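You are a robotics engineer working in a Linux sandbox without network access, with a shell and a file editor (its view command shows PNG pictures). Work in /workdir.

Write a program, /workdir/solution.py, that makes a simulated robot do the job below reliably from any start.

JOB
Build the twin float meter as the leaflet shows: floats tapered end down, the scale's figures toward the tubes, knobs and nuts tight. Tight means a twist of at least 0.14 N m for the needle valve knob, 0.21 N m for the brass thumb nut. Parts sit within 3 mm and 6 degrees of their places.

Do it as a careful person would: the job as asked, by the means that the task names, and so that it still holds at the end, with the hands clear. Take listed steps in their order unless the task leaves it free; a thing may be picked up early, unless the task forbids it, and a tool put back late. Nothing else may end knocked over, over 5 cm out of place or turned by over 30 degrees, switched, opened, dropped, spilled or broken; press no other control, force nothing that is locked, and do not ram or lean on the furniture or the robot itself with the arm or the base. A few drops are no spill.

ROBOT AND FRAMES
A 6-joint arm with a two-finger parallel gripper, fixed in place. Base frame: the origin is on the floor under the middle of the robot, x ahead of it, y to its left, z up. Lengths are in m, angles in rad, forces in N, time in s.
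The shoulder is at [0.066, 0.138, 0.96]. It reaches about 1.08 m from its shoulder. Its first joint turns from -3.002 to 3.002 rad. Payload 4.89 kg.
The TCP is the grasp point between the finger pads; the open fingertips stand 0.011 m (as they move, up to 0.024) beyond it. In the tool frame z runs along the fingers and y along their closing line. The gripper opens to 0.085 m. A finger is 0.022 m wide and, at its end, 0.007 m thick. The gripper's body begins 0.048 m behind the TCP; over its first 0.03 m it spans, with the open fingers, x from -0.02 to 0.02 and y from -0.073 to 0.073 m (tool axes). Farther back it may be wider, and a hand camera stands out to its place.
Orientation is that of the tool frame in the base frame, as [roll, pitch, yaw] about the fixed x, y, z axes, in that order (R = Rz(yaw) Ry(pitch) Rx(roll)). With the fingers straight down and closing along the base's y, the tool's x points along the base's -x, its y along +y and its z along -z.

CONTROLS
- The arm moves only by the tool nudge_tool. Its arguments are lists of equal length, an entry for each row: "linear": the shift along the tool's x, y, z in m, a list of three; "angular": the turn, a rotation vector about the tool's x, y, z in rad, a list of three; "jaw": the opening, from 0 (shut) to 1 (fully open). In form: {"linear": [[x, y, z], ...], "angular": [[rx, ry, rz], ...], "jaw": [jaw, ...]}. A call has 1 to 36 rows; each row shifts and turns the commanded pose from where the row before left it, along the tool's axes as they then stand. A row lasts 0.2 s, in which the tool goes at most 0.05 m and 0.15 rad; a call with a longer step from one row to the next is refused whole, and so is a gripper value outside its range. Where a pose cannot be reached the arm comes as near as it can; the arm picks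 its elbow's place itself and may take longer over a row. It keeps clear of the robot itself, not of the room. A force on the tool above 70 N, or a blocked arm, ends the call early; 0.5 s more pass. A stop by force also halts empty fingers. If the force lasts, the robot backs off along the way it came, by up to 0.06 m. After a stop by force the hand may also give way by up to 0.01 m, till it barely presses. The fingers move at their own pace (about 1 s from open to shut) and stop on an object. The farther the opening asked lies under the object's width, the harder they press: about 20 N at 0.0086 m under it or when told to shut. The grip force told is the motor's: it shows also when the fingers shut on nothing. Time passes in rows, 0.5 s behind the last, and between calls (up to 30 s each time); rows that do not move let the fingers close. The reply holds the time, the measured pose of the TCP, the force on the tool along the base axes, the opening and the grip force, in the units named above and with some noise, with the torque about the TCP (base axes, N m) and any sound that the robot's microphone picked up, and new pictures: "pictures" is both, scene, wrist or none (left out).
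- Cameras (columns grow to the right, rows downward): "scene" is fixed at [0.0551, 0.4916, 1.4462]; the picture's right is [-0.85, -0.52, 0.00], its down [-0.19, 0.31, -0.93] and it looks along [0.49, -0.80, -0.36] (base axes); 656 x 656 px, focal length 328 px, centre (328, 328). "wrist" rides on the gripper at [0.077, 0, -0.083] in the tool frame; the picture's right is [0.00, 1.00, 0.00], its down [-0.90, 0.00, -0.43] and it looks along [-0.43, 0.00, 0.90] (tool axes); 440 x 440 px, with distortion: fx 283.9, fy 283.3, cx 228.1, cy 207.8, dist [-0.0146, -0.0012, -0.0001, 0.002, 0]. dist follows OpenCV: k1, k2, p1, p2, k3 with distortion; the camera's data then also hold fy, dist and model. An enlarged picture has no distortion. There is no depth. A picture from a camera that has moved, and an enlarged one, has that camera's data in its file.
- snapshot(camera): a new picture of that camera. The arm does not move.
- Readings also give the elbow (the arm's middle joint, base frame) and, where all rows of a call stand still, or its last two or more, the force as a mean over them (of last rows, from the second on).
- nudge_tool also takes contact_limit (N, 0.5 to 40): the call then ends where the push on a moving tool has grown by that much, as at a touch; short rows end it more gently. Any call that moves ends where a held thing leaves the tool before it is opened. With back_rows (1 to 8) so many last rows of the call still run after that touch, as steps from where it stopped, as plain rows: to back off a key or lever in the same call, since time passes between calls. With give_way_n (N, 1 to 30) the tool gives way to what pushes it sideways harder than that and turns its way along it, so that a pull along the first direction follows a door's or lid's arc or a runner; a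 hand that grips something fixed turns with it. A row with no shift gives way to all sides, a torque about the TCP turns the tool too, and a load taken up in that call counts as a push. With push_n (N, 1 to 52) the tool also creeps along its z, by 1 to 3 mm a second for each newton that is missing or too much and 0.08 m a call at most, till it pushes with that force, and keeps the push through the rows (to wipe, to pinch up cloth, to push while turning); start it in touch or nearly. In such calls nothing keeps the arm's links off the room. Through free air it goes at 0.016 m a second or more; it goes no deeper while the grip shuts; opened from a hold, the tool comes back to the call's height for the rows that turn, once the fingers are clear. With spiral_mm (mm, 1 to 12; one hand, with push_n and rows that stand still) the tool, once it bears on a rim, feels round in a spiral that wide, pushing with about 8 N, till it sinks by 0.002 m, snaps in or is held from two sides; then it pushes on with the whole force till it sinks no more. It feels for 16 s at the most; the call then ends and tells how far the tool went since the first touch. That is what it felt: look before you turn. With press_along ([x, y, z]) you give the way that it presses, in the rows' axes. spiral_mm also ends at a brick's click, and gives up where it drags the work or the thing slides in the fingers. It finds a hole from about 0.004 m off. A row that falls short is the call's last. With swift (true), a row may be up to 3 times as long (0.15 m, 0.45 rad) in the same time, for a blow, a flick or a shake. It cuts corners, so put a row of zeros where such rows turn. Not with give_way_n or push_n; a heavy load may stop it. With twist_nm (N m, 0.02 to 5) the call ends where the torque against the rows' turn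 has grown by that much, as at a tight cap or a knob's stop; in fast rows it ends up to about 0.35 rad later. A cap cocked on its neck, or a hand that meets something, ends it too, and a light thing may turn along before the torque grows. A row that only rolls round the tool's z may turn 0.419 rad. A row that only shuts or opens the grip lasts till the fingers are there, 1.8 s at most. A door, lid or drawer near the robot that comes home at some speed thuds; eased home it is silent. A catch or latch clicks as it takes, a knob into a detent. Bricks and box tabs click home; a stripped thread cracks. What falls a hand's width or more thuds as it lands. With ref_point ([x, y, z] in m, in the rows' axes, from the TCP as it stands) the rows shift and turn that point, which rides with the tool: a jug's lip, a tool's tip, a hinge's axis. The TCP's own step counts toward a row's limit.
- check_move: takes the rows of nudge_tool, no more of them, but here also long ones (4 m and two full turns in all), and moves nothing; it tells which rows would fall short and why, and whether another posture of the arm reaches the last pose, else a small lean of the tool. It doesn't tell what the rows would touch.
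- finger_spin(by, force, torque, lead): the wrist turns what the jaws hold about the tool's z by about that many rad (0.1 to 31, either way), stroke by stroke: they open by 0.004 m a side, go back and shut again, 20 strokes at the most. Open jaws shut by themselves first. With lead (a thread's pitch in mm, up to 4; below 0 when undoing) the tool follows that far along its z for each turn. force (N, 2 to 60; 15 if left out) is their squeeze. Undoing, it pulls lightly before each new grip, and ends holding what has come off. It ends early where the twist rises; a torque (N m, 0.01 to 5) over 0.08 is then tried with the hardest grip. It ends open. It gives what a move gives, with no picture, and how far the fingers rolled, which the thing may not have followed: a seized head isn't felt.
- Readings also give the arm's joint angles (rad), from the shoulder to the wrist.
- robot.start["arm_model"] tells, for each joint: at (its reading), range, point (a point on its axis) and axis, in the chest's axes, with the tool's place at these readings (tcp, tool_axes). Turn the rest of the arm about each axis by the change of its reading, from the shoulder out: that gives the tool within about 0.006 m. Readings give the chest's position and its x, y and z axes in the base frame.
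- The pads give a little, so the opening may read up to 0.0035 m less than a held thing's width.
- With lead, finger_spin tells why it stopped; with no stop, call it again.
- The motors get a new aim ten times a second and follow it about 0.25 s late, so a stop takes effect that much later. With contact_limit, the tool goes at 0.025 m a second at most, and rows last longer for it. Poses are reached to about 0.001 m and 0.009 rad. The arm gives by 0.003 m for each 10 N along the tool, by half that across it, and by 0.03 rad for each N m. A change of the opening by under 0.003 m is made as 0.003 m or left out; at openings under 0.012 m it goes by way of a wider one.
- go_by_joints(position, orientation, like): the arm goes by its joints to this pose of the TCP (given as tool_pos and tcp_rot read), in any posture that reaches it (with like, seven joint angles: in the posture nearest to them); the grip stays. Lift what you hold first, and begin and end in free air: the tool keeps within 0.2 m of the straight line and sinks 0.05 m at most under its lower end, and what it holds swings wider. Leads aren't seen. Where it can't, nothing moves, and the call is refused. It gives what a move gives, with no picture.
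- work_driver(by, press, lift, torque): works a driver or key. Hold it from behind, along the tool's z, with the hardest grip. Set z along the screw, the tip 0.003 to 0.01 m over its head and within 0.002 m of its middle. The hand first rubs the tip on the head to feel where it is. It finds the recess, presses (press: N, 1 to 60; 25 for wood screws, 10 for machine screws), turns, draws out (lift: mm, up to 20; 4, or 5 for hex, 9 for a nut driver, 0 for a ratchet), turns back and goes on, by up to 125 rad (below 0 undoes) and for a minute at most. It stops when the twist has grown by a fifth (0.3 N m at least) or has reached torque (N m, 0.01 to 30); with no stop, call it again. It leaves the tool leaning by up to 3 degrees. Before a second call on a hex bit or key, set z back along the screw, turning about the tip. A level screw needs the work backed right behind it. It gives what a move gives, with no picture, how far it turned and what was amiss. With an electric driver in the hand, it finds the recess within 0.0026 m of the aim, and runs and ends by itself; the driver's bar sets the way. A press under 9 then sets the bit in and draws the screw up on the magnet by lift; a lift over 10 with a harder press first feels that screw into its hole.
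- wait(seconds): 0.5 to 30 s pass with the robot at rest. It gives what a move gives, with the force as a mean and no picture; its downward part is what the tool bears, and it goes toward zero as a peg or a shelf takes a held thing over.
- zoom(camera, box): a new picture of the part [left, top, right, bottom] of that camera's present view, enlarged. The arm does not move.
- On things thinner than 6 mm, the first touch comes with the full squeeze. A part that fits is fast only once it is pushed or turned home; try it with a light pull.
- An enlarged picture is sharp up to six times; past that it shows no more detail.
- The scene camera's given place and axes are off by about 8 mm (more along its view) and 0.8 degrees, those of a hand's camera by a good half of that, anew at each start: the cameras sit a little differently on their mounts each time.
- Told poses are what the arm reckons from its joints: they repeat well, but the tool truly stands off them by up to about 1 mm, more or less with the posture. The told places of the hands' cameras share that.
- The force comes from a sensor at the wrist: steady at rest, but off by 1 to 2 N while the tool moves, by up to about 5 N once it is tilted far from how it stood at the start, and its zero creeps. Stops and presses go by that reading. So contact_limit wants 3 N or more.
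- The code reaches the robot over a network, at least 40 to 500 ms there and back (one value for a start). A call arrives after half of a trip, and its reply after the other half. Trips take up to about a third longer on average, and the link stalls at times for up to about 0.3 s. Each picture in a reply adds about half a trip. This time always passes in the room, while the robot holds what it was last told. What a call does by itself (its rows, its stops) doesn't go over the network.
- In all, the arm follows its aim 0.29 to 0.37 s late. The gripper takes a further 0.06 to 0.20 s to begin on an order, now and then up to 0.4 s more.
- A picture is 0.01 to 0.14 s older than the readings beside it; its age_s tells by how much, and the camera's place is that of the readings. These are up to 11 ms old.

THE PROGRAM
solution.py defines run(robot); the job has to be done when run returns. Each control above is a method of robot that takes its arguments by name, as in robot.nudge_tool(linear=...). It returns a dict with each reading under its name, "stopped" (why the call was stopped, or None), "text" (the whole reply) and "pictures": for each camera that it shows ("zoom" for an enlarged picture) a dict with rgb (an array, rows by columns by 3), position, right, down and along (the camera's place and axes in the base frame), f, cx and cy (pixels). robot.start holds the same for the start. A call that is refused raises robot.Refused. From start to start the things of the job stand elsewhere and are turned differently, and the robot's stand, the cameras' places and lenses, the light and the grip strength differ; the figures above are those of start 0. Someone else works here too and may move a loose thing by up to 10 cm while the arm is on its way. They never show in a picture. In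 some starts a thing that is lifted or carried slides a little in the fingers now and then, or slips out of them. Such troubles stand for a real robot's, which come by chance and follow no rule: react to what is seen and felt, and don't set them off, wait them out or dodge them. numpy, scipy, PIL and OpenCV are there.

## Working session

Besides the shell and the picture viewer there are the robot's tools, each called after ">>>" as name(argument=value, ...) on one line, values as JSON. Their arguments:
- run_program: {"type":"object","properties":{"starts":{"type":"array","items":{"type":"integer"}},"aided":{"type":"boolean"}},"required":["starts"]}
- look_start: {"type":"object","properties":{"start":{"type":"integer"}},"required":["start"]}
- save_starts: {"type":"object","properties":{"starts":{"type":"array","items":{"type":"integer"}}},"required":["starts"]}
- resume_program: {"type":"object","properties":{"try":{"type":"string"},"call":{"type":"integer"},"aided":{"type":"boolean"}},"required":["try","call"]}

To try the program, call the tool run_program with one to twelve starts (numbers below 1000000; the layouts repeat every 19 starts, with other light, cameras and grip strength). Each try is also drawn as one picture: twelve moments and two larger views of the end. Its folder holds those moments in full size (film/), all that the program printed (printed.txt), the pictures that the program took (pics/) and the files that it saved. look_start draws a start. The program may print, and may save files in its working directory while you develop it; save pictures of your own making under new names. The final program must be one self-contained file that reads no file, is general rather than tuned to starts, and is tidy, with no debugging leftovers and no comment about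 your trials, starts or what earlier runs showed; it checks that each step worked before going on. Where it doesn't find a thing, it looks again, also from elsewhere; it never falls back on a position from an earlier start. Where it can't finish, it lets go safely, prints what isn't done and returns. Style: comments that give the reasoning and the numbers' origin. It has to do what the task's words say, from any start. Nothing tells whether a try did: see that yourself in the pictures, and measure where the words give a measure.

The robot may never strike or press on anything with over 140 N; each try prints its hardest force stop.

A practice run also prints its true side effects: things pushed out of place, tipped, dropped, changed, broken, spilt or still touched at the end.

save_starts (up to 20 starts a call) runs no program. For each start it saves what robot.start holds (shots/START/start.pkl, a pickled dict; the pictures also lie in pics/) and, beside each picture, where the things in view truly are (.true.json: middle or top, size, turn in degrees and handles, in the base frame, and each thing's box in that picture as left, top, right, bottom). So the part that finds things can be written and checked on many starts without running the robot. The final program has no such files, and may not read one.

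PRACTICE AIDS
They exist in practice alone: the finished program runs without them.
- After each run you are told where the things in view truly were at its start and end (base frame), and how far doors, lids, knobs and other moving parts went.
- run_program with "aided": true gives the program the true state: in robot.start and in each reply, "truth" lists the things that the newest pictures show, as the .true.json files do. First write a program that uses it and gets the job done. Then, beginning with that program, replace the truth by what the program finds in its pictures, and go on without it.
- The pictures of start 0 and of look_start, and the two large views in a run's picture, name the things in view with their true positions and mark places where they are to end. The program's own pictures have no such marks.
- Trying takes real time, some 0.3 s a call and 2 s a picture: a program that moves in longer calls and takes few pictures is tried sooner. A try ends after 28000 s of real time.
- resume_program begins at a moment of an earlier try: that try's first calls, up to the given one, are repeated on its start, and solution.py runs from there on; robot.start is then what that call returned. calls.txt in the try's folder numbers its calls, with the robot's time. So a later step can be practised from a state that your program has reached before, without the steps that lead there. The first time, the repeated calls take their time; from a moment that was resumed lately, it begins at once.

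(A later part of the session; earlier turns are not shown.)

```bash
cd /workdir; cat dev/p50_world.py dev/p60_grips.py
```

```text
# ------------------------------------------------------- what stands where

class Trouble(Exception):
    """A step didn't work; the message says what was seen or felt."""


class NoWay(Trouble):
    """The arm can't get there; nothing has moved."""


class NotSeen(Trouble):
    """A part that was felt to go into its place doesn't show there."""


class Thing:
    def __init__(self, name, shape, pose=None, coats=()):
        self.name, self.shape, self.pose, self.coats = name, shape, pose, coats

    @property
    def middle(self):
        return self.pose(self.shape.middle)

    def distance(self, points):
        return np.min([solid.distance(self.pose.local(points)) for solid in self.shape.solids], 0)

    def balls(self):
        """Balls that cover the thing, in its own frame."""
        size = self.shape.high - self.shape.low
        counts = np.ceil(size / (8 * MM)).astype(int)
        cells = (np.indices(counts).reshape(3, -1).T + 0.5) / counts
        return np.c_[self.shape.low + cells * size, np.full(len(cells), 4 * MM)]


class Part(Thing):
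    def __init__(self, kind, pose=None):
        super().__init__(kind.name, kind.shape, pose, [Coat(None, kind.hull)])
        self.kind = kind
        self.on_base = None  # once it is mounted: its pose in the base's frame
        self.turning = 0.0  # how far it has been screwed in


class Seat:
    """A pose for parts of some kinds, on a carrier or in the room, and how far (mm) below its rim that is."""

    def __init__(self, kinds, local, carrier=None, depth=0):
        self.kinds, self.local, self.carrier, self.depth = kinds, local, carrier, depth * MM

    @property
    def pose(self):
        return self.local if self.carrier is None else self.carrier.pose @ self.local


def at_mm(x, y, z):
    return Pose(np.array([x, y, z]) * MM)


def placed(balls, pose):
    return np.c_[pose(balls[:, :3]), balls[:, 3]]


class Obstacles:
    """The solids of some things, as they stand now, and the bench's top."""
    FAR = 25 * MM

    def __init__(self, things, bench_height):
        self.bench_height = bench_height
        self.solids = [(solid, thing.pose) for thing in things for solid in thing.shape.solids]
        corners = np.array([pose(box_corners(solid)) for solid, pose in self.solids]).reshape(-1, 8, 3)
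        self.low, self.high = corners.min(1) - self.FAR, corners.max(1) + self.FAR

    def gaps(self, balls):
        """The least gap of a set of balls (or of each of several sets) to each solid nearby."""
        x, y, z, radius = np.moveaxis(balls, -1, 0)
        gaps = [(z - radius).min(-1) - self.bench_height]
        low, high = np.array([[c.min(), c.max()] for c in (x, y, z)]).T
        for k in np.flatnonzero(((self.low < high) & (self.high > low)).all(1)):
            (x0, y0, _), (x1, y1, z1) = self.low[k], self.high[k]
            near = (z < z1) & (x > x0) & (x < x1) & (y > y0) & (y < y1)
            if near.any():
                solid, pose = self.solids[k]
                gap = np.full(near.shape, self.FAR)
                gap[near] = solid.distance(pose.local(balls[near][:, :3])) - radius[near]
                gaps.append(gap.min(-1))
        return np.array(gaps)

    def clearance(self, balls):
        return self.gaps(balls).min(0)

    def crowding(self, balls):
        """A cost for passing near things: about 1 for each at 1 mm, and no way at all under that."""
        gaps = self.gaps(balls)
        return np.where(gaps.min(0) < 0.8 * MM, np.inf, np.exp((MM - np.maximum(gaps, 0)) / (3 * MM)).sum(0))


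class World:
    """All that is known of the bench, and the arm that moves over it."""

    def __init__(self, robot):
        self.robot, self.arm = robot, Arm(robot)
        self.bench_height = BENCH_HEIGHT
        self.base = Thing("meter base", BASE, None, BASE_COATS)
        self.things, self.parts, self.holders = [], [], []
        self.held, self.in_hand = None, None
        self.failed = []  # poses of the tool at which the present part couldn't be taken

    def standing(self, *but):
        return [t for t in [self.base] + self.things + self.parts
                if t.pose is not None and t is not self.held and t not in but]

    def move_base(self, pose):
        self.base.pose = pose
        for part in self.parts:
            if part.on_base is not None:
                part.pose = pose @ part.on_base

    def obstacles(self, *but):
        return Obstacles(self.standing(*but), self.bench_height)

    def floor(self, point):
        """The height of the broad, level surface at or under a point."""
        tops = [thing.pose.p[2] + solid.high[2] for thing in self.standing() if thing.shape.opaque
                for solid in thing.shape.solids if isinstance(solid, Box) and min((solid.high - solid.low)[:2]) > 0.1
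                and solid.distance(np.r_[thing.pose.local(point)[:2], solid.high[2]]) <= 0]
        return max([self.bench_height] + [top for top in tops if top < point[2] + 3 * MM])

    def moving_balls(self):
        balls = gripper_balls(round(self.arm.gap / MM))
        return balls if self.held is None else np.r_[balls, placed(self.held.balls(), self.in_hand)]

    def clearance(self, pose, balls, obstacles):
        """Of the hand and the arm at a pose of the tool; below zero also where it is out of reach."""
        posture = self.arm.linkage.solve(pose)
        return -1.0 if posture is None else obstacles.clearance(np.r_[placed(balls, pose), posture[1]])

    def climb(self, pose, height, balls):
        """Corner poses from a pose up to a height. Near the mast the arm swings away from it. Where the
        reach ends, the hand leans toward the robot about its lowest point, and then is drawn toward it."""
        linkage = self.arm.linkage
        line = [pose.shifted(up * EZ) for up in np.linspace(0, max(height - pose.p[2], 0), 25)]
        straight = next((p for p in line[::-1] if linkage.solve(p) is not None), pose)
        top, inward = line[-1], unit((linkage.root - pose.p) * [1, 1, 0])
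        away = max(linkage.MAST[1]) + 0.05 - linkage.wrist(top.p, top.axis)[1]
        if away > 0:
            top = top.turned(away * EZ, linkage.root)
        foot = min(top(balls[::5, :3]), key=lambda point: point[2])
        for k in range(24):
            if linkage.solve(top) is not None:
                break
            moved = top.turned(0.05 * np.cross(EZ, inward), foot) if k < 6 else top.shifted(0.015 * inward)
            top = linkage.rolled(moved.p, moved.axis, linkage.roll(top))
        return [pose, straight, top]

    def route(self, goal, balls):
        """Corner poses of the lowest clear way to the goal: those up and across, and those down again.

        Nothing on the bench overhangs, so straight up and down are clear wherever their ends are.
        """
        start, way = self.arm.aim, self.arm.linkage.way
        obstacles = self.obstacles()
        for height in np.arange(min(start.p[2], goal.p[2]), max(start.p[2], goal.p[2]) + 0.3, 0.025):
            up, down = self.climb(start, height, balls), self.climb(goal, height, balls)
            legs = [(up[2], down[2], 15 * MM)] + [(a, b, np.clip(self.clearance(a, balls, obstacles) / 2, 0, 15 * MM))
                                                  for _, a, b in (up, down) if a is not b]
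            if all(self.clearance(pose, balls, obstacles) > room
                   for a, b, room in legs for pose in way(a, b, 0.02, 0.12) + [a] * (a is up[2])):
                return up + down[2:], down[::-1]
        raise NoWay("no clear way for the arm")

    def travel(self, goal, gap=None):
        """Goes to a pose by a clear way; on top of it the fingers take on a new opening, if one is given."""
        if self.held is not None:
            # The part may have slid in the fingers, so it comes down slowly and stops at a touch.
            across, down = self.route(goal, self.moving_balls())
            self.pass_through(across)
            self.pass_through(down, contact_limit=8)
        elif gap is None or abs(gap - self.arm.gap) < 1.5 * MM:
            across, down = self.route(goal, self.moving_balls())
            self.pass_through(across + down[1:])
        else:
            across, down = self.route(goal, np.r_[self.moving_balls(), gripper_balls(round(gap / MM))])
            self.pass_through(across)
            self.arm.set_gap(gap)
            self.pass_through(down)

    def pass_through(self, corners, **options):
        poses = []
        for a, b in zip(corners, corners[1:]):
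            if np.linalg.norm(b.p - a.p) > 0.1 * MM or not np.allclose(a.R, b.R, atol=1e-3):
                # The arm follows late and cuts corners, so it stands a row at each.
                poses += self.arm.linkage.way(a, b, 0.04, 0.14) + [b]
        if poses and not self.arm.follow(poses, rest=1, **options):
            raise Trouble(f"the arm was stopped on its way: {self.arm.stopped}")


# --------------------------------------------------------------------- grips

class Grip:
    """How the tool sits on a part (`tool`, in the part's frame), but for its azimuth round the axis."""

    def __init__(self, kind, tool):
        self.kind, self.tool = kind, tool
        self.turns = azimuth_turns(kind)
        # The pads are 22 mm wide and 38 mm long; a margin of 1 mm allows for a miss.
        x, _, z = tool.local(np.outer(np.arange(*kind.band, 0.5 * MM) + 0.25 * MM, EZ)).T
        depth = fingertip(kind.width) - z
        on_pad = (np.abs(x) < 10 * MM) & (depth > 0) & (depth < 36 * MM)
        self.bearing = 0.5 * MM * on_pad.sum()
        self.cost = np.inf
        if on_pad.any():
            # A good grip bears on a good length of the part, well within the pads' edges.
            ample = min(0.75 * np.ptp(kind.band), max(0.28 * kind.band[1], 10 * MM))
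            inside = np.minimum(11 * MM - np.abs(x), depth)[on_pad].max()
            self.cost = (3 * max(1 - self.bearing / ample, 0) ** 2 + 3 * max(1 - inside / (7 * MM), 0) ** 2
                         + 0.4 * (x[on_pad].mean() / (8 * MM)) ** 2 + 0.1 * angle(tool.axis, -EZ))

    def clear_of_palm(self):
        balls = gripper_balls(round(self.kind.width / MM))
        body = balls[balls[:, 3] > MM]
        return (self.kind.shape.solids[0].distance(self.tool(body[:, :3])) > body[:, 3]).all()

    def spread(self, balls, part_pose):
        """Where balls that ride with the tool are, for each azimuth."""
        centres = self.tool(balls[:, :3]) @ (part_pose.R @ self.turns).transpose(0, 2, 1) + part_pose.p
        return np.dstack([centres, np.tile(balls[:, 3], (len(self.turns), 1))])

    def slants(self, part_pose):
        """How far the tool leans off the vertical, for each azimuth."""
        return np.arccos(np.clip(-(self.turns @ self.tool.axis) @ part_pose.R[2], -1, 1))


@functools.lru_cache(None)
def azimuth_turns(kind):
    return np.array([turn((azimuth - kind.azimuths[0]) * EZ) for azimuth in kind.azimuths])


@functools.lru_cache(None)
def grips_of(kind):
    """All grips that bear on 4 mm of the part or more. The fingers close square to its axis, and
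    lean about that closing line; a spot near the part's top lies some depth behind their tips."""
    spot = max(kind.band.mean(), kind.band[1] - 14 * MM) * EZ
    grips = []
    for lean in np.radians(np.arange(-170, 181, 10)):
        R = turn(kind.azimuths[0] * EZ) @ np.diag([1, -1, -1]) @ turn(lean * EY)
        for depth, aside in itertools.product((-2, -0.5, 1, 2.5, 4, 5.5, 7, 9, 13), (0, -4, 4, -7, 7)):
            grips.append(Grip(kind, Pose(spot - R @ [aside * MM, 0, fingertip(kind.width) - depth * MM], R)))
    return [grip for grip in grips if grip.bearing >= 4 * MM]


@functools.lru_cache(None)
def swept_balls(open_mm, shut_mm):
    """The open hand, and its pads where they end up: they reach farther as they close."""
    shut = gripper_balls(shut_mm)
    return np.r_[gripper_balls(open_mm), shut[shut[:, 3] == 0][::3]]


class Stance:
    """The tool at a part, with the opening that the fingers have while they are off it."""

    def __init__(self, cost=np.inf, pose=None, gap=None):
        self.cost, self.pose, self.gap = cost, pose, gap


STANDOFF = 40 * MM
STEEPEST = 1.75  # the tool leans at most a little beyond the level


def best_stance(world, grip, part_pose, obstacles, allowed=True, limit=np.inf):
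    """The cheapest way to have a grip on a part at a pose, if one costs less than the limit."""
    best, linkage = Stance(limit), world.arm.linkage
    width, slants = round(grip.kind.width / MM), grip.slants(part_pose)
    for room, price in ((11, 0.0), (6, 0.5)):
        gap = min(width + room, 85)
        balls = swept_balls(gap, width)
        fixed = np.where(allowed & (slants < STEEPEST), price + 2 * slants ** 2, np.inf)
        if fixed.min() >= best.cost:
            break
        # A few of the balls give a bound that rules out most azimuths quickly.
        bounds = fixed + obstacles.crowding(grip.spread(balls[::11], part_pose))
        for k in np.argsort(bounds):
            if bounds[k] >= best.cost:
                break
            pose = part_pose @ Pose(R=grip.turns[k]) @ grip.tool
            posture = linkage.solve(pose)
            if posture is None or linkage.solve(pose.shifted(STANDOFF * EZ)) is None:
                continue
            # With the last joint near its middle, the camera is on the robot's side.
            strain = 0.06 * posture[0][5] ** 2 + 1.5 * sum(
                np.linalg.norm(pose.p - other.p) < 0.02 and np.trace(pose.R.T @ other.R) > 2.8 for other in world.failed)
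            if bounds[k] + strain < best.cost:
                cost = fixed[k] + strain + obstacles.crowding(np.r_[placed(balls, pose), posture[1]])
                if cost < best.cost:
                    best = Stance(cost, pose, gap * MM)
    return best if best.pose is not None else Stance()


class Move:
    """A way to take a part from where it is to a goal: the stance for taking it, and the cost of it all."""

    def __init__(self, cost=np.inf, start=None, take=None, grip=None):
        self.cost, self.start, self.take, self.grip = cost, start, take, grip


def plan_move(world, part, goal, limit=np.inf):
    """The cheapest move of a part to a pose, if one costs less than the limit."""
    kind, obstacles, best = part.kind, world.obstacles(part), Move()
    tips = np.array([(x, s * (kind.width / 2 + y), fingertip(kind.width), 0)
                     for x in (-11 * MM, 0, 11 * MM) for y in (0, 10 * MM) for s in (-1, 1)])
    starts = [part.pose] + [part.pose.turned(np.pi * part.pose.R[:, 0], part.middle)] * kind.mirrored
    # A plate keeps its face to the front: then the hand's azimuth is the same at both ends.
    choices = np.eye(2, dtype=bool) if kind.plate else [True]
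    for start in sorted(starts, key=lambda pose: angle(pose.axis, goal.axis)):
        grips = [g for g in grips_of(kind) if max(g.slants(start).min(), g.slants(goal).min()) < STEEPEST
                 and g.cost + 2 * g.slants(start).min() ** 2 + 2 * g.slants(goal).min() ** 2 < limit]
        if not grips:
            continue
        # The fingertips alone tell what each grip costs at the least, so few have to be tried in full.
        taking, leaving = ((2 * np.array([g.slants(pose) for g in grips]) ** 2
                            + obstacles.crowding(np.array([g.spread(tips, pose) for g in grips]))).min(1)
                           for pose in (start, goal))
        bounds = taking + leaving + [g.cost for g in grips]
        for k in np.argsort(bounds):
            grip = grips[k]
            if bounds[k] >= limit:
                break
            for allowed in choices if grip.clear_of_palm else ():
                take = best_stance(world, grip, start, obstacles, allowed, limit - grip.cost - leaving[k])
                if take.pose is not None:
                    leave = best_stance(world, grip, goal, obstacles, allowed, limit - grip.cost - take.cost)
                    if leave.pose is not None:
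                        best = Move(grip.cost + take.cost + leave.cost, start, take, grip)
                        limit = 0.9 * best.cost - 0.05
    return best
```

```bash
cd /workdir; cat dev/p80_finder.py dev/p70_eyes.py dev/p40_arm.py
```

```text
# --------------------------------------------------------- finding the parts

# Till they are found, the things on the bench are taken to fill these boxes: the tallest loose
# part stands 108 mm high, the base's rods 184 mm and the leaflet, behind them, 270 mm.
UNSEEN_FIXTURES = Thing("fixtures", Shape([Box((-700, 700), (-400, 400), (0, 200)),
                                           Box((-700, 700), (50, 400), (0, 280))], [], clear=True))
UNSEEN_PARTS = Thing("loose parts", Shape([Box((-600, 600), (-320, 400), (0, 112))], [], clear=True))

# Places (m, in the base's frame) that are looked at from two sides each, and those sides' azimuths.
SURVEYS = ((((-0.33, -0.04), (0, -0.04), (0.33, -0.04)), (0.65, -0.65)),
           (((0.42, -0.12), (0.14, -0.14), (-0.14, -0.14), (-0.42, -0.12), (-0.36, 0.16), (0, 0.06), (0.36, 0.16)),
            (1.2, -1.2)))

# The paints in the order in which they are looked for, the doubtful ones last, and the quality from
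# which a finding is beyond doubt. Right ones reach 1.3 to 1.9, but only about 1 for glass and white.
SURE = {WHITE: 1.0, BLUE: 1.3, GREEN: 1.3, ORANGE: 1.3, YELLOW: 1.3, BRASS: 1.3, RED: 1.25, GLASS: 0.95, BLACK: 1.12}
DOUBT = 0.3  # a finding so far under that still counts if there is no better one
# In the meter other parts hide much of a part, and the tubes shade the white scale, so less is asked.
IN_PLACE = {paint: (0.3 if paint is WHITE else 0.5) * sure for paint, sure in SURE.items()}


class Finder:
    def __init__(self, world):
        self.world, self.eyes = world, Eyes(world)
        self.bench, self.outline = None, None

    @property
    def front(self):
        return self.bench.yaw - np.pi / 2

    def find_fixtures(self):
        """Finds the base, and calibrates the camera on it; then the leaflet, the trays and the parts."""
        world, eyes = self.world, self.eyes
        self.bench = UNSEEN_FIXTURES.pose = find_bench(world.robot.start["pictures"]["scene"])
        world.things = [UNSEEN_FIXTURES]
        for aside in (0, 0.4, -0.4):
            overview = eyes.look(self.bench((0, -0.05, 0)), 2, self.front + aside, 0.25, 0.62)
            fit = spot_base(overview, self.bench, 0.25, 0.5)
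            if fit.support > 0.35:
                break
        else:
            raise Trouble("the meter's base wasn't found")
        self.bench = UNSEEN_PARTS.pose = world.base.pose = level_pose((*fit.pose.p[:2], BENCH_HEIGHT), fit.pose.yaw)
        leaflet = Thing("leaflet", LEAFLET, spot_leaflet(overview, self.bench), LEAFLET_COATS)
        world.things = [UNSEEN_PARTS, leaflet]
        self.calibrate()
        self.bench, leaflet.pose = world.base.pose, spot_leaflet(overview, world.base.pose)

        views = self.survey(*SURVEYS[0])
        self.outline = bench_outline([overview] + views)
        tube_tray, frame_tray = (Thing("tray", fit.shape, fit.pose) for fit in spot_trays(overview, views, self.bench))
        world.things = [leaflet, tube_tray, frame_tray]
        eyes.mount.gain = TRAY_BEIGE / tray_colour(overview, [tube_tray, frame_tray])
        world.holders = [Seat([kind], at_mm(x, y, TRAY_FLOOR), tube_tray, 12)
                         for kind, (x, y, _) in zip((WIDE_TUBE, NARROW_TUBE), TUBE_HOLDERS)]
        world.holders += [Seat([SCALE, GUARD], at_mm(0, y, TRAY_FLOOR), frame_tray, 16) for y in (SCALE_HOLDER, GUARD_HOLDER)]
        with self.wary():
            self.sort_out(views)

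    def calibrate(self):
        """Looks at the base from far, near and all round: only so do a shift and a turn of the camera differ."""
        world, eyes, fits = self.world, self.eyes, []
        middle = world.base.pose((0, -0.008, 0.04))
        for aside, slant, distance in ((0, 0.25, 0.6), (1.4, 0.54, 0.34), (0, 0.69, 0.34), (-1.4, 0.54, 0.34),
                                       (-0.3, 0.3, 0.3), (0.7, 0.14, 0.34), (-0.7, 0.5, 0.45)):
            fit = spot_base(eyes.look(middle, 0.19, self.front + aside, slant, distance), world.base.pose, 0.04, 0.12)
            say("calib", round(fit.support, 2), mm(fit.pose.p - world.base.pose.p))  #D
            if fit.support > 0.45:
                fits.append(fit)
            if len(fits) == 5:
                break
        if len(fits) < 3:
            raise Trouble("the meter's base wasn't seen well enough")
        world.base.pose = calibrate(eyes.mount, fits)
        say("mount", mm(eyes.mount.error.p), np.degrees(turn_vector(eyes.mount.error.R)).round(2), eyes.mount.gain.round(2))  #D

    @contextlib.contextmanager
    def wary(self):
        """While a part is missing it may stand anywhere, so the hand keeps above all of them."""
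        self.world.things.append(UNSEEN_PARTS)
        try:
            yield
        finally:
            self.world.things.remove(UNSEEN_PARTS)

    def survey(self, places, asides):
        """Four enlarged pictures from each standpoint: the smallest part needs about 2 pixels a mm."""
        views = []
        for k, (x, y) in enumerate(places):
            for aside in asides[::(-1) ** k]:
                try:
                    self.eyes.face(self.bench((x, y, 0)), self.front + aside, 0.55, 0.5)
                except NoWay:
                    continue
                camera = self.eyes.camera_at(self.world.arm.pose)
                views += [self.eyes.zoom(camera((right, down, 0.5)), 0.25) for right in (-0.11, 0.11) for down in (-0.125, 0.085)]
        return views

    def missing(self, paint):
        return [part for part in self.world.parts if part.pose is None and part.kind.paint is paint]

    def sort_out(self, views):
        """Finds the missing parts that some views of the bench hint at."""
        for paint, sure in SURE.items():
            doubtful = []
            for place in self.likely_places(views, paint):
                finding = self.inspect(paint, place)
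                if finding is not None and finding.quality > sure:
                    self.accept(finding)
                elif finding is not None:
                    doubtful.append(finding)
            for finding in sorted(doubtful, key=lambda f: -f.quality):
                if any(part.kind is finding.kind for part in self.missing(paint)) and self.is_new(finding.middle):
                    self.accept(finding)

    def loose_kinds(self, paint):
        return list(dict.fromkeys(p.kind for p in self.world.parts if p.on_base is None and p.kind.paint is paint))

    def is_new(self, place):
        return all(np.linalg.norm(part.middle - place) > 10 * MM for part in self.world.parts if part.pose is not None)

    def likely_places(self, views, paint):
        """Yields places worth a close look, the likeliest first, for as long as a part of the paint is missing."""
        plan, tried = Plan(self.bench((0, 0.05, 0)), 0.6, 3 * MM), []
        on_bench = np.zeros(plan.places.shape[:2], np.uint8)
        cv2.fillConvexPoly(on_bench, np.rint((self.outline - plan.corner) / plan.cell).astype(np.int32), 1)
        on_bench = cv2.dilate(on_bench, np.ones((5, 5)))
        # A part's middle is about 10 mm up, or 50 mm if it is tall or has fallen on the base.
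        for height in (50, 10) if paint in (GLASS, WHITE) else (10, 50):
            if not self.missing(paint):
                return
            evidence, kinds = Evidence(views, self.world.standing()), [part.kind for part in self.missing(paint)]
            places = evidence.spots(paint, plan, BENCH_HEIGHT + height * MM, on_bench, 10 if paint is BLACK else 6)
            places += [seat.pose(kind.shape.middle) for seat in self.world.holders for kind in set(kinds) if kind in seat.kinds]
            guesses = [recognise(self.world, evidence, kind, place, False) for place in places for kind in set(kinds)]
            guesses = sorted((g for g in guesses if self.is_credible(g, 0.45)), key=lambda g: -g.quality)
            say("guesses", kinds[0].name, height, [(round(g.quality, 2), self.bench.local(g.middle).round(3).tolist()) for g in guesses[:5]])  #D
            looks = len(kinds) + 2
            for guess in guesses:
                if looks and self.missing(paint) and self.is_new(guess.middle) and all(
                        np.linalg.norm(guess.middle - place) > 15 * MM for place in tried):
                    looks -= 1
                    tried.append(guess.middle)
                    yield guess.middle

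    def inspect(self, paint, place):
        """The loose part of a paint that close looks at a place show, if any."""
        kinds, views, best = self.loose_kinds(paint), [], None
        span = max(kind.shape.size for kind in kinds) + 0.035
        # Starting on the side where the hand is saves a swing.
        side = np.sign(self.bench.local(self.eyes.camera_at(self.world.arm.pose).p - place + self.bench.p)[0]) or 1
        for aside, slant in ((0.7, 0.55), (-0.7, 0.42), (0, 0.72)):
            try:
                views.append(self.eyes.look(place, span, self.front + side * aside, slant, 0.3))
            except NoWay:
                continue
            if len(views) > 1:
                evidence = Evidence(views, self.world.standing())
                findings = [f for f in (recognise(self.world, evidence, kind, place) for kind in kinds) if f is not None]
                best = max(findings, key=lambda f: f.quality, default=None)
                say("inspect", len(views), [show(f, self.bench) for f in findings])  #D
                keep("inspect", self.world, views=views, kinds=[k.name for k in kinds], place=place)  #D
                if best is None or not SURE[paint] - 2 * DOUBT < best.quality < SURE[paint] + 0.1:
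                    break
                place = best.middle
        # Colour without edges is only a patch of the same paint.
        return best if self.is_credible(best, SURE[paint] - DOUBT) and best.support > 0.17 else None

    def is_credible(self, finding, quality):
        return finding is not None and finding.quality > quality and cv2.pointPolygonTest(
            self.outline, tuple(finding.middle[:2]), True) > -5 * MM

    def accept(self, finding):
        """Gives the pose to a missing part of its kind; with none missing, someone has moved a known one."""
        parts = [part for part in self.world.parts if part.kind is finding.kind and part.on_base is None]
        min(parts, key=lambda p: 0 if p.pose is None else np.linalg.norm(p.middle - finding.middle)).pose = finding.pose

    def find(self, part, last_seen=None):
        """Looks for a part where it was last seen, then all over the bench, from ever more sides."""
        with self.wary():
            finding = None if last_seen is None else self.inspect(part.kind.paint, last_seen)
            if finding is not None and finding.quality > SURE[part.kind.paint] - DOUBT / 2:
                self.accept(finding)
            for places, asides in SURVEYS:
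                if part.pose is None:
                    self.sort_out(self.survey(places, asides))

    def check_base(self):
        """Corrects the base's pose by a picture from where the hand is. False if that doesn't show it there."""
        world = self.world
        view = self.eyes.zoom(world.base.pose((0, -0.01, 0.04)), 0.2)
        keep("base", world, views=[view])  #D
        others = [(part.shape, part.pose) for part in world.parts if part.on_base is not None or part is world.held]
        # A right fit finds 0.5 to 0.9 of the edges; one that is off along a side still finds up to 0.4.
        for search, enough in ((3, 0.5), (12, 0.42)):
            fit = Fit([view], BASE, world.base.pose, (search / 2, 2, 1.5, 1, 1, 0.8), LEVEL, others, search)
            say("base", mm(fit.pose.p - world.base.pose.p), round(np.degrees(fit.pose.yaw - world.base.pose.yaw), 2), round(fit.support, 2), fit.points)  #D
            if fit.support > enough:
                world.move_base(fit.pose)
                return True
        return False

    def mounted_pose(self, views, part, poses):
        """The pose near one of some poses in the meter at which the views show a part, if they do."""
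        if not views:
            return None
        eye, middle = np.mean([view.camera.p for view in views], 0), poses[0](part.shape.middle)
        known = []
        for thing in self.world.standing(part):
            # Only what is opaque and nearer hides the part's paint.
            hides = isinstance(thing, Part) and thing.kind.coats[0].paint not in (GLASS, PANE) and (
                np.linalg.norm(thing.middle - eye) < np.linalg.norm(middle - eye))
            known.append(Thing(thing.name, thing.shape, thing.pose, thing.coats if hides else ()))
        evidence = Evidence(views, known)
        if part.kind.plate:
            # The slot's play lets it lean by 2.5 degrees.
            poses = [pose.turned(lean * pose.R[:, 0], pose((0, 0, 8 * MM))) for pose in poses for lean in (0, 0.044, -0.044)]
        best = max((Finding(evidence, views, part.kind, pose, (5, 5, 0.2, 1e3, 1e3, 1e3), 3) for pose in poses),
                   key=lambda finding: finding.quality)
        say("mounted", len(views), show(best, self.world.base.pose), mm(best.pose.p - poses[0].p))  #D
        return best.pose if best.quality > IN_PLACE[part.kind.paint] else None

    def find_base(self):
        """Looks for the base from high above: someone may have moved it."""
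        world = self.world
        for aside in (0, 0.8, -0.8):
            self.eyes.face(world.base.pose.p, self.front + aside, 0.2, 0.46)
            if self.check_base():
                return
            before, fit = world.base.pose, spot_base(self.eyes.zoom(world.base.pose.p, 0.42), world.base.pose, 0.12, 0.8)
            world.move_base(level_pose((*fit.pose.p[:2], BENCH_HEIGHT), fit.pose.yaw))
            if self.check_base():
                return
            world.move_base(before)
        raise Trouble("the meter's base wasn't found again")

    def free_spot(self, part):
        """The roomiest place on the bare bench before the base, where a part can be stood or laid."""
        places = self.bench([(x, y, 0) for x in np.arange(-0.2, 0.21, 0.02) for y in np.arange(-0.22, -0.11, 0.015)])
        things = self.world.standing(part)
        # Low things such as a tray's rim hinder the hand less than tall ones.
        room = np.min([np.maximum(solid.distance(thing.pose.local(places + 2 * MM * EZ)), 0)
                       * (1.6 if solid.high[2] < 13 * MM else 1) for thing in things for solid in thing.shape.solids], 0)
        edge = np.array([cv2.pointPolygonTest(self.outline, tuple(place[:2]), True) for place in places])
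        return places[np.minimum(room, edge).argmax()]


# ------------------------------------------------------------------- looking

class Eyes:
    """Takes the wrist camera to where it sees a thing, and fits the thing to what it shows."""

    def __init__(self, world):
        self.world, self.arm, self.mount = world, world.arm, Mount()
        self.lens = View(world.robot.start["pictures"]["wrist"], self.mount)
        self.seat = self.arm.pose.inverse() @ self.lens.told

    def camera_at(self, pose):
        return pose @ self.seat @ self.mount.error

    def zoom(self, target, span):
        """An enlarged picture, about a span (m) wide at the target, from where the arm stands."""
        q = self.camera_at(self.arm.pose).local(target)
        side = self.lens.side
        # Beyond six times an enlargement shows no more.
        half = int(np.clip(self.lens.f * span / 2 / q[2], side / 12, side / 2 - 1))
        column, row = np.clip(self.lens.centre + self.lens.f * q[:2] / q[2], half, side - half).astype(int).tolist()
        reply = self.world.robot.zoom(camera="wrist", box=[column - half, row - half, column + half, row + half])
        view = View(reply["pictures"]["zoom"], self.mount)
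        view.note_hand(placed(gripper_balls(round(self.arm.gap / MM)), self.arm.pose))
        return view

    def gaze(self, target, azimuth, slant, distance):
        """The tool's pose at which the camera looks at the target from an azimuth, a slant off the vertical."""
        back = np.sin(slant) * heading(azimuth) + np.cos(slant) * EZ
        right = -heading(azimuth + np.pi / 2)
        return Pose(target + distance * back, np.c_[right, np.cross(-back, right), -back]) @ self.seat.inverse()

    def face(self, target, azimuth, slant, distance):
        """Faces a target from the given side, or from the nearest one that the arm can get to and that has a free view."""
        # Open fingers leave the widest view.
        gap = FULL_GAP if self.world.held is None else None
        balls, obstacles = gripper_balls(round(gap / MM)) if gap else self.world.moving_balls(), self.world.obstacles()
        others = [thing for thing in self.world.standing() if thing.distance(target) > 6 * MM]
        changes = sorted(itertools.product(np.arange(-2.4, 2.5, 0.3), (0, -0.2, 0.2), (0, 0.04, 0.08, -0.06, 0.14, -0.12)),
                         key=lambda c: abs(c[0]) + 2 * abs(c[1]) + 6 * abs(c[2]))
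        for aside, flatter, farther in changes:
            pose = self.gaze(target, azimuth + aside, slant + flatter, distance + farther)
            if self.world.clearance(pose, balls, obstacles) > 20 * MM and in_sight(target, self.camera_at(pose).p, others):
                with contextlib.suppress(NoWay):
                    return self.world.travel(pose, gap)
        raise NoWay("no place to look from")

    def look(self, target, span, azimuth, slant, distance):
        self.face(target, azimuth, slant, distance)
        return self.zoom(target, span)


# ------------------------------------------------------------------- the arm

FULL_GAP = 85 * MM
STILL = np.zeros(3)


def fingertip(gap):
    """How far the fingertips stand beyond the TCP: the fingers swing on links of 57.5 mm."""
    return float(np.sqrt(57.5 ** 2 - (gap / MM / 2 - 5.5) ** 2) - 33) * MM


def shell(outline, half_width, spacing):
    """Points all over a slab whose (y, z) outline is given; it reaches half_width(z) to each side."""
    outline = np.array(outline, np.float32)
    rim = np.concatenate([np.linspace(a, b, int(np.linalg.norm(b - a) / spacing) + 1, endpoint=False)
                          for a, b in zip(outline, np.roll(outline, -1, 0))])
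    low, high = outline.min(0), outline.max(0)
    face = [(y, z) for y in np.arange(low[0], high[0], spacing) for z in np.arange(low[1], high[1], spacing)
            if cv2.pointPolygonTest(outline, (float(y), float(z)), True) > spacing / 2]
    points = [(s * half_width(z), y, z) for y, z in face for s in (-1, 1)]
    for y, z in rim:
        points += [(x, y, z) for x in np.linspace(-half_width(z), half_width(z), int(2 * half_width(z) / spacing) + 2)]
    return np.array(points)


@functools.lru_cache(None)
def gripper_balls(gap_mm):
    """The hand's surface as small balls (x, y, z, radius) in the tool frame, at an opening.

    The sizes come from the task's figures and from pictures of the hand. Where the balls lie
    far apart, or the sizes are less sure, their radius makes up for it.
    """
    face, tip = gap_mm / 2, fingertip(gap_mm * MM) / MM
    knuckle = np.interp(gap_mm, (0, 40, 85), (63, 69, 72)), np.interp(gap_mm, (0, 40, 85), (-66, -77, -90))
    finger = [
        (shell([(face, tip), (face + 7, tip), (face + 7, tip - 38), (face, tip - 38)], lambda z: 11, 2.5), 0.0),
        (shell([(face + 7, tip - 7), (face + 13, tip - 7), (face + 28, tip - 40), (face + 7, tip - 40)],
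               lambda z: 7.5, 3.5), 0.5),
        (shell([(face, tip - 40), (face + 28, tip - 40), (face + 35, tip - 53), knuckle, (45, -104), (0, -104), (0, -48)],
               lambda z: np.interp(z, (-70, -40, -30), (19.5, 18, 13.5)), 6), 1.5)]
    pieces = [(points * [1, s, 1], radius) for points, radius in finger for s in (-1, 1)]
    pieces.append((np.concatenate([circle(0, 0, z, 35, 28).points / MM for z in range(-180, -90, 10)]), 4.0))
    for near, far, low, high, half in ((66, 96, -119, -88, 20), (35, 66, -119, -92, 14), (-55, -32, -123, -87, 16)):
        block = shell([(near, low), (far, low), (far, high), (near, high)], lambda z, half=half: half, 6)
        pieces.append((block[:, [1, 0, 2]], 2.0))
    return np.concatenate([np.c_[points, np.full(len(points), radius)] for points, radius in pieces]) * MM


class Linkage:
    """The arm's joints: after the first, three parallel axes, then an offset wrist."""
    STRETCH = 0.25  # the least bend of the elbow that is used: a straight arm can't follow a line
    RESERVE = 0.08  # of each joint's range
    FOLD = 2.5  # of the fifth joint: from 2.6 rad on the camera may meet the forearm
    # How far the first joint can turn, by the shoulder's angle, before the forearm meets the pedestal's mast.
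    MAST = (-0.1, 0.2, 0.5, 0.8), (-1.8, -1.86, -1.86, -1.92)

    def __init__(self, start):
        model = start["arm_model"]
        point, axis = np.array(model["point"]), np.array(model["axis"])
        self.root = start["chest position"] + point[0]
        self.upper, self.fore = (np.linalg.norm(np.cross(point[b] - point[a], axis[1])) for a, b in ((1, 3), (3, 4)))
        self.side = (point[5] - point[0]) @ axis[1]
        self.offset = abs((point[6] - point[5]) @ axis[5])
        self.hand = (model["tcp"] - point[5]) @ axis[6]
        self.low, self.high = np.delete(model["range"], 2, 0).T + [[self.RESERVE], [-self.RESERVE]]
        self.low[2], self.high[4] = self.STRETCH, self.FOLD

    def wrist(self, position, z):
        """The wrist's middle, the first joint's angle, the parallel axes and the wrist's offset."""
        middle = position - self.hand * z
        out = middle - self.root
        azimuth = np.arctan2(out[1], out[0]) - np.arcsin(min(self.side / np.hypot(*out[:2]), 1))
        across = heading(azimuth + np.pi / 2)
        return middle, azimuth, across, unit(np.cross(z, across))

    def roll(self, pose):
        ahead = self.wrist(pose.p, pose.axis)[3]
        return float(np.arctan2(ahead @ pose.R[:, 1], -ahead @ pose.R[:, 0]))

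    def rolled(self, position, z, roll):
        x = turn(z * roll) @ -self.wrist(position, z)[3]
        return Pose(position, np.c_[x, np.cross(z, x), z])

    def solve(self, pose):
        """The joint angles for a pose and balls round the forearm and wrist, or None out of reach."""
        middle, azimuth, across, ahead = self.wrist(pose.p, pose.axis)
        corner, forward = middle - self.offset * ahead, heading(azimuth)
        far, high = (corner - self.root) @ forward, corner[2] - self.root[2]
        bend = (far ** 2 + high ** 2 - self.upper ** 2 - self.fore ** 2) / (2 * self.upper * self.fore)
        elbow = np.arccos(np.clip(bend, -1, 1))
        shoulder = np.arctan2(far, high) - np.arctan2(self.fore * np.sin(elbow), self.upper + self.fore * np.cos(elbow))
        angles = np.array([azimuth, shoulder, elbow, shoulder + elbow + np.arctan2(ahead[2], ahead @ forward),
                           angle(pose.axis, across), self.roll(pose)])
        if (angles < self.low).any() or (angles > self.high).any() or azimuth < np.interp(shoulder, *self.MAST):
            return None
        joint = self.root + self.upper * (np.sin(shoulder) * forward + np.cos(shoulder) * EZ)
        chain = [joint, corner - self.side * across, corner, middle - 0.02 * pose.axis, middle + 0.06 * pose.axis]
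        centres = np.concatenate([np.linspace(a, b, 6) for a, b in zip(chain, chain[1:])])
        return angles, np.c_[centres, np.full(len(centres), 0.052)]

    def way(self, a, b, stride, swerve):
        """Poses after a up to b, on a straight line; the last joint keeps within its range."""
        tilt, rolls = swing(a.axis, b.axis), (self.roll(a), self.roll(b))
        count = int(max(np.linalg.norm(b.p - a.p) / stride,
                        (np.linalg.norm(tilt) + abs(rolls[1] - rolls[0])) / swerve)) + 1
        return [self.rolled(a.p + t * (b.p - a.p), turn(t * tilt) @ a.axis, rolls[0] + t * (rolls[1] - rolls[0]))
                for t in np.arange(1, count + 1) / count]


class Arm:
    """Moves the tool, and keeps the latest readings.

    Rows count from the commanded pose, which isn't told; `aim` keeps track of it. Each move ends
    about 0.25 mm off it, so to plan from the measured pose would double that error.
    """
    ROWS = 36

    def __init__(self, robot):
        self.robot, self.linkage = robot, Linkage(robot.start)
        self.note(robot.start)
        self.aim, self.opening = self.pose, self.gap

    def note(self, reply):
        self.pose = Pose(reply["tool_pos"], Rotation.from_euler("xyz", reply["tcp_rot"]).as_matrix())
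        self.force, self.torque = np.array(reply["wrist_force"]), np.array(reply["ft_torque"])
        self.gap, self.stopped = reply["finger_gap"], reply["stopped"]
        self.reply = reply  #D

    def send(self, rows, **options):
        """Runs rows of (shift, spin, opening), given in the tool's axes. False if it was stopped."""
        for first in range(0, len(rows), self.ROWS):
            shifts, spins, openings = (np.array(column, float) for column in zip(*rows[first:first + self.ROWS]))
            self.note(self.robot.nudge_tool(linear=shifts.tolist(), angular=spins.tolist(),
                                            jaw=np.clip(openings / FULL_GAP, 0, 1).tolist(), **options))
            self.opening = openings[-1]
            for shift, spin in zip(shifts, spins):
                self.aim = self.aim @ Pose(shift, turn(spin))
            off = self.pose.p - self.aim.p, turn_vector(self.pose.R @ self.aim.R.T)
            if not self.stopped and (np.linalg.norm(off[0]) > 6 * MM or np.linalg.norm(off[1]) > 0.06):
                self.stopped = "it fell short of its aim"
                say("SHORT", mm(off[0]), off[1].round(2), self.reply["text"][:300])  #D
            if self.stopped:
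                self.aim = self.pose
                return False
            if np.linalg.norm(self.force) < 2.5:
                self.aim = Pose(self.aim.p + off[0] / 4, turn(off[1] / 4) @ self.aim.R)
        return True

    def follow(self, poses, rest=2, **options):
        """Runs through the poses, a row each, then stands for some rows. False if it was stopped."""
        rows = []
        for a, b in zip([self.aim] + poses, poses):
            shift, spin = b.p - a.p, turn_vector(a.R.T @ b.R)
            # A row takes 0.05 m and 0.15 rad at most.
            count = int(max(np.linalg.norm(shift) / 0.049, np.linalg.norm(spin) / 0.149)) + 1
            rows += [(shift / count @ a.R @ turn(spin * k / count), spin / count, self.opening) for k in range(count)]
        return self.send(rows + [(STILL, STILL, self.opening)] * rest, **options)

    def line(self, goal, stride=0.02, **options):
        """A straight, short move, at a stride (m) a row."""
        start, spin = self.aim, turn_vector(goal.R @ self.aim.R.T)
        count = int(max(np.linalg.norm(goal.p - start.p) / stride, np.linalg.norm(spin) / 0.1)) + 1
        return self.follow([Pose(start.p + t * (goal.p - start.p), turn(t * spin) @ start.R)
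                            for t in np.arange(1, count + 1) / count], **options)

    def rise(self, by):
        return self.line(self.aim.shifted(by * EZ), 0.01)

    def set_gap(self, gap):
        self.opening = gap
        self.follow([])
```

```bash
cd /workdir; grep -v "  lower" runs/019_start8/log.txt | awk '/===== .*guard/{f=1} f' | cut -c1-220 | head -120
```

```text
  1234  485 ===== splash guard
  1234  485 plan 0 0.15 grip [-0.0, -4.0, 90.0] 0 slant 0
  1241  487 hover splash guard q1.39 c0.82 s0.00 e0.57 n74 at [286.0, -8.0, 56.0] tilt 0 [-0.3, -0.0, -0.0]
  1247  490 shut 80.1 34.5 [ 0.2 -0.4  1. ]
  1252  493 inhand 0.68 85 0.68 True [0.2, -1.0, 0.0] [0.  0.1 0.1] gap 80.1
  1263  498 feel [0.0, 0.0, 0.0] above 5.6 off [-0.7, 0.5, 5.6]
  1268  501 feel [0.1, -0.4, -0.0] above -0.6 off [0.2, -1.1, -0.6]
  1271  502 slot end False [44.4, 0.8, 9.8] [ 1.5 -0.5  0.3]
  1274  503 righted False [ 0.3 -0.3  0.4] [0.03 0.03 0.  ] [4.7, 0.9, 9.2]
  1277  505 slot above -0.3
  1288  511 inspect 2 ['splash guard q1.44 c0.84 s0.00 e0.60 n167 at [274.0, 46.0, 56.0] tilt 0', 'head block q0.00 c0.00 s0.00 e0.00 n1 at [198.0, -29.0, 24.0] tilt 96']
  1288  511 FOUND ([273.0, 46.0, 56.0], 0) true [([274.0, 46.0, 56.0], 0)]
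  1288  511 plan seat 0.72 grip [0.0, 3.9, 89.3] 10 slant 10
  1298  513 hover splash guard q1.34 c0.89 s0.00 e0.45 n74 at [274.0, 47.0, 56.0] tilt 0 [0.1, -0.3, -0.0]
  1304  516 shut 80.1 34.8 [ 0.6 -0.6  0.7]
  1309  519 inhand 0.25 75 0.72 False [-4.1, 1.5, 6.4] [ 0.  -0.3 -0.2] gap 80.1
  1311  521 inhand 0.73 88 0.73 True [-0.0, 0.2, -0.0] [-0.  0. -0.] gap 80.1
  1321  524 base [0.4, -0.1, -0.0] 0.03 0.86 142
  1326  527 feel [0.0, 0.0, 0.0] above 3.4 off [0.1, -0.6, 3.4]
  1331  531 feel [0.0, -0.4, -0.0] above 3.4 off [0.2, -1.0, 3.4]
  1337  535 feel [-0.0, 0.4, 0.0] above 3.3 off [-0.3, -0.1, 3.3]
  1342  539 feel [0.0, 0.0, 0.0] above 3.3 off [-0.1, -0.5, 3.3]
  1348  543 feel [0.0, -0.9, -0.0] above 3.5 off [0.2, -1.0, 3.5]
  1353  547 feel [-0.0, 0.9, 0.0] above 3.2 off [0.2, 0.6, 3.2]
  1359  551 feel [0.0, -0.2, -0.0] above 3.4 off [0.1, -1.1, 3.4]
  1364  555 feel [-0.0, 0.2, 0.0] above 3.2 off [-0.2, -0.3, 3.2]
  1370  559 feel [0.0, -1.3, -0.0] above 3.3 off [-0.7, -1.9, 3.3]
  1375  563 feel [-0.0, 1.3, 0.0] above 3.2 off [0.1, 0.4, 3.2]
  1380  567 feel [0.0, -0.7, -0.0] above 3.3 off [-0.4, -1.0, 3.3]
  1386  571 feel [-0.0, 0.7, 0.0] above 3.3 off [-0.3, -0.2, 3.3]
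  1391  575 feel [0.0, -1.8, -0.0] above 3.1 off [-0.6, -2.2, 3.1]
  1397  579 feel [-0.0, 1.8, 0.0] above 3.1 off [-0.2, 1.6, 3.1]
  1402  583 feel [0.0, -2.3, -0.0] above 2.9 off [-0.1, -2.8, 2.9]
  1405  584 slot end False [44.5, 2.9, 13.1] [ 1.1 -0.5  0.4]
  1408  585 righted False [ 0.3 -0.4  0.2] [0.03 0.05 0.01] [4.5, 2.5, 13.3]
  1409  586 slot above 13.1
  1421  590 inhand 0.74 86 0.74 True [0.1, -0.1, -0.1] [ 0.   0.2 -0. ] gap 80.1
  1430  593 base [-0.1, 0.0, -0.0] -0.01 0.93 150
  1435  596 feel [0.0, 0.0, 0.0] above 3.4 off [0.4, 0.3, 3.4]
  1441  600 feel [0.0, -0.4, -0.0] above 3.4 off [0.4, -1.0, 3.4]
  1446  604 feel [-0.0, 0.4, 0.0] above 3.5 off [0.8, 0.0, 3.5]
  1452  608 feel [0.0, 0.0, 0.0] above 3.4 off [-0.0, -0.4, 3.4]
  1457  612 feel [0.0, -0.9, -0.0] above 3.5 off [0.4, -1.8, 3.5]
  1462  616 feel [-0.0, 0.9, 0.0] above 3.7 off [0.5, 0.8, 3.7]
  1468  620 feel [0.0, -0.2, -0.0] above 3.6 off [0.1, -1.1, 3.6]
  1473  624 feel [-0.0, 0.2, 0.0] above 3.5 off [0.6, 0.0, 3.5]
  1479  628 feel [0.0, -1.3, -0.0] above 3.7 off [0.1, -1.6, 3.7]
  1484  632 feel [-0.0, 1.3, 0.0] above 3.6 off [0.8, 0.6, 3.6]
  1490  636 feel [0.0, -0.7, -0.0] above 3.4 off [0.3, -0.9, 3.4]
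  1495  640 feel [-0.0, 0.7, 0.0] above 3.4 off [0.8, 0.5, 3.4]
  1500  644 feel [0.0, -1.8, -0.0] above 3.6 off [0.2, -2.5, 3.6]
  1506  648 feel [-0.0, 1.8, 0.0] above 3.4 off [0.7, 1.7, 3.4]
  1511  652 feel [0.0, -2.3, -0.0] above 3.5 off [0.3, -2.9, 3.5]
  1516  656 feel [-0.0, 2.3, 0.0] above 3.5 off [0.1, 2.5, 3.5]
  1528  660 inhand 0.73 88 0.73 True [0.3, -0.2, 0.0] [-0. -0. -0.] gap 80.1
  1538  663 base [-0.1, 0.1, -0.0] 0.02 0.91 150
  1542  666 feel [0.0, 0.0, 0.0] above 3.3 off [-0.4, -0.7, 3.3]
  1548  670 feel [0.0, -0.4, -0.0] above 3.3 off [-0.2, -0.7, 3.3]
  1554  674 feel [-0.0, 0.4, 0.0] above 3.2 off [-0.6, 0.2, 3.2]
  1559  678 feel [0.0, 0.0, 0.0] above 3.4 off [0.0, -0.8, 3.4]
  1564  682 feel [0.0, -0.9, -0.0] above 3.4 off [0.1, -1.0, 3.4]
  1570  686 feel [-0.0, 0.9, 0.0] above 3.2 off [0.1, 0.4, 3.2]
  1575  690 feel [0.0, -0.2, -0.0] above 3.3 off [0.0, -1.3, 3.3]
  1581  694 feel [-0.0, 0.2, 0.0] above 3.3 off [-0.5, -0.3, 3.3]
  1586  698 feel [0.0, -1.3, -0.0] above 3.1 off [-0.6, -1.2, 3.1]
  1592  702 feel [-0.0, 1.3, 0.0] above 3.3 off [-0.6, 0.9, 3.3]
  1597  706 feel [0.0, -0.7, -0.0] above 3.2 off [-0.2, -1.3, 3.2]
  1602  710 feel [-0.0, 0.7, 0.0] above 3.3 off [0.1, 0.0, 3.3]
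  1608  714 feel [0.0, -1.8, -0.0] above 3.3 off [0.1, -2.2, 3.3]
  1613  718 feel [-0.0, 1.8, 0.0] above 3.3 off [0.1, 1.4, 3.3]
  1619  722 feel [0.0, -2.3, -0.0] above 3.2 off [-0.6, -2.8, 3.2]
  1624  726 feel [-0.0, 2.3, 0.0] above 3.3 off [-0.3, 1.8, 3.3]
  1636  730 inhand 0.75 88 0.75 True [0.1, -0.0, 0.0] [-0.  -0.1  0. ] gap 80.1
  1645  733 base [0.3, 0.0, -0.0] -0.01 0.93 145
  1650  736 feel [0.0, 0.0, 0.0] above 3.2 off [-0.1, 0.0, 3.1]
  1656  740 feel [0.0, -0.4, -0.0] above 3.4 off [0.1, -0.1, 3.3]
  1661  744 feel [-0.0, 0.4, 0.0] above 3.2 off [-0.2, 0.4, 3.1]
  1666  748 feel [0.0, 0.0, 0.0] above 3.5 off [0.1, 0.3, 3.4]
  1672  752 feel [0.0, -0.9, -0.0] above 3.3 off [-0.4, -1.2, 3.2]
  1677  756 feel [-0.0, 0.9, 0.0] above 3.4 off [-0.2, 1.0, 3.3]
  1683  760 feel [0.0, -0.2, -0.0] above 3.3 off [0.0, -0.5, 3.2]
  1688  764 feel [-0.0, 0.2, 0.0] above 3.2 off [-0.3, -0.3, 3.1]
  1694  768 feel [0.0, -1.3, -0.0] above 3.2 off [0.8, -1.3, 3.1]
  1699  772 feel [-0.0, 1.3, 0.0] above 3.2 off [-0.4, 1.5, 3.1]
  1705  776 feel [0.0, -0.7, -0.0] above 3.3 off [0.0, -1.1, 3.2]
  1710  780 feel [-0.0, 0.7, 0.0] above 3.5 off [-0.1, 1.2, 3.4]
  1716  784 feel [0.0, -1.8, -0.0] above 3.3 off [0.1, -1.6, 3.2]
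  1721  788 feel [-0.0, 1.8, 0.0] above 3.1 off [0.1, 1.6, 3.0]
  1727  792 feel [0.0, -2.3, -0.0] above 3.4 off [0.1, -2.0, 3.3]
  1732  796 feel [-0.0, 2.3, 0.0] above 3.4 off [0.0, 2.6, 3.3]
  1733  797 TROUBLE it doesn't go into its place []
  1746  801 inhand 0.76 84 0.76 True [0.1, -0.6, -0.0] [-0.  0.  0.] gap 80.1
  1758  806 feel [0.0, 0.0, 0.0] above 3.2 off [-0.5, -0.1, 3.1]
  1764  810 feel [0.1, -0.4, -0.0] above 3.1 off [-0.1, -1.0, 3.0]
  1769  814 feel [-0.1, 0.4, 0.0] above 3.2 off [-0.8, 0.1, 3.1]
  1775  818 feel [0.0, 0.0, 0.0] above 3.1 off [-0.6, 0.3, 3.0]
  1780  822 feel [0.3, -0.9, -0.0] above 3.0 off [-0.1, -0.9, 2.9]
  1783  823 slot end False [44.9, 0.9, 13.2] [ 1.1 -0.1 -0.1]
  1786  824 righted False [ 0.1 -0.4  0.5] [-0.03  0.01 -0.01] [4.6, 0.5, 13.3]
  1787  825 slot above 13.2
  1794  829 inhand 0.74 85 0.74 True [-0.1, 0.3, -0.1] [ 0.   0.1 -0. ] gap 80.1
  1807  834 feel [0.0, 0.0, 0.0] above 3.6 off [0.3, -0.4, 3.6]
  1812  838 feel [0.1, -0.4, -0.0] above 3.5 off [0.3, -0.6, 3.5]
  1817  842 feel [-0.1, 0.4, 0.0] above 3.5 off [0.1, 0.2, 3.5]
  1823  846 feel [0.0, 0.0, 0.0] above 3.5 off [0.2, 0.2, 3.5]
  1828  850 feel [0.3, -0.9, -0.0] above 3.2 off [0.2, -1.2, 3.2]
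  1834  854 feel [-0.3, 0.9, 0.0] above 3.4 off [-0.2, 0.7, 3.5]
  1839  858 feel [0.1, -0.2, -0.0] above 3.4 off [0.2, 0.1, 3.4]
  1844  862 feel [-0.1, 0.2, 0.0] above 3.2 off [0.4, -0.0, 3.3]
  1850  866 feel [0.4, -1.3, -0.0] above 3.5 off [0.3, -1.4, 3.5]
  1855  870 feel [-0.4, 1.3, 0.0] above 3.5 off [-0.0, 1.2, 3.6]
  1861  874 feel [0.2, -0.7, -0.0] above 3.3 off [0.3, -1.1, 3.4]
  1866  878 feel [-0.2, 0.7, 0.0] above 3.3 off [0.4, -0.1, 3.3]
  1871  882 feel [0.5, -1.7, -0.0] above 3.3 off [0.5, -2.5, 3.4]
  1877  886 feel [-0.5, 1.7, 0.0] above 3.5 off [-0.3, 1.4, 3.5]
  1882  890 feel [0.6, -2.2, -0.0] above 3.3 off [0.8, -2.7, 3.4]
  1887  893 feel [-0.6, 2.2, 0.0] above 0.1 off [0.3, 2.2, 0.2]
  1890  894 slot end False [44.1, -2.0, 9.8] [ 0.9 -0.7  0. ]
  1892  895 righted False [-0.1 -0.4 -0.2] [-0.01 -0.01 -0.01] [4.5, -2.2, 10.7]
  1895  896 slot above -2.2
```

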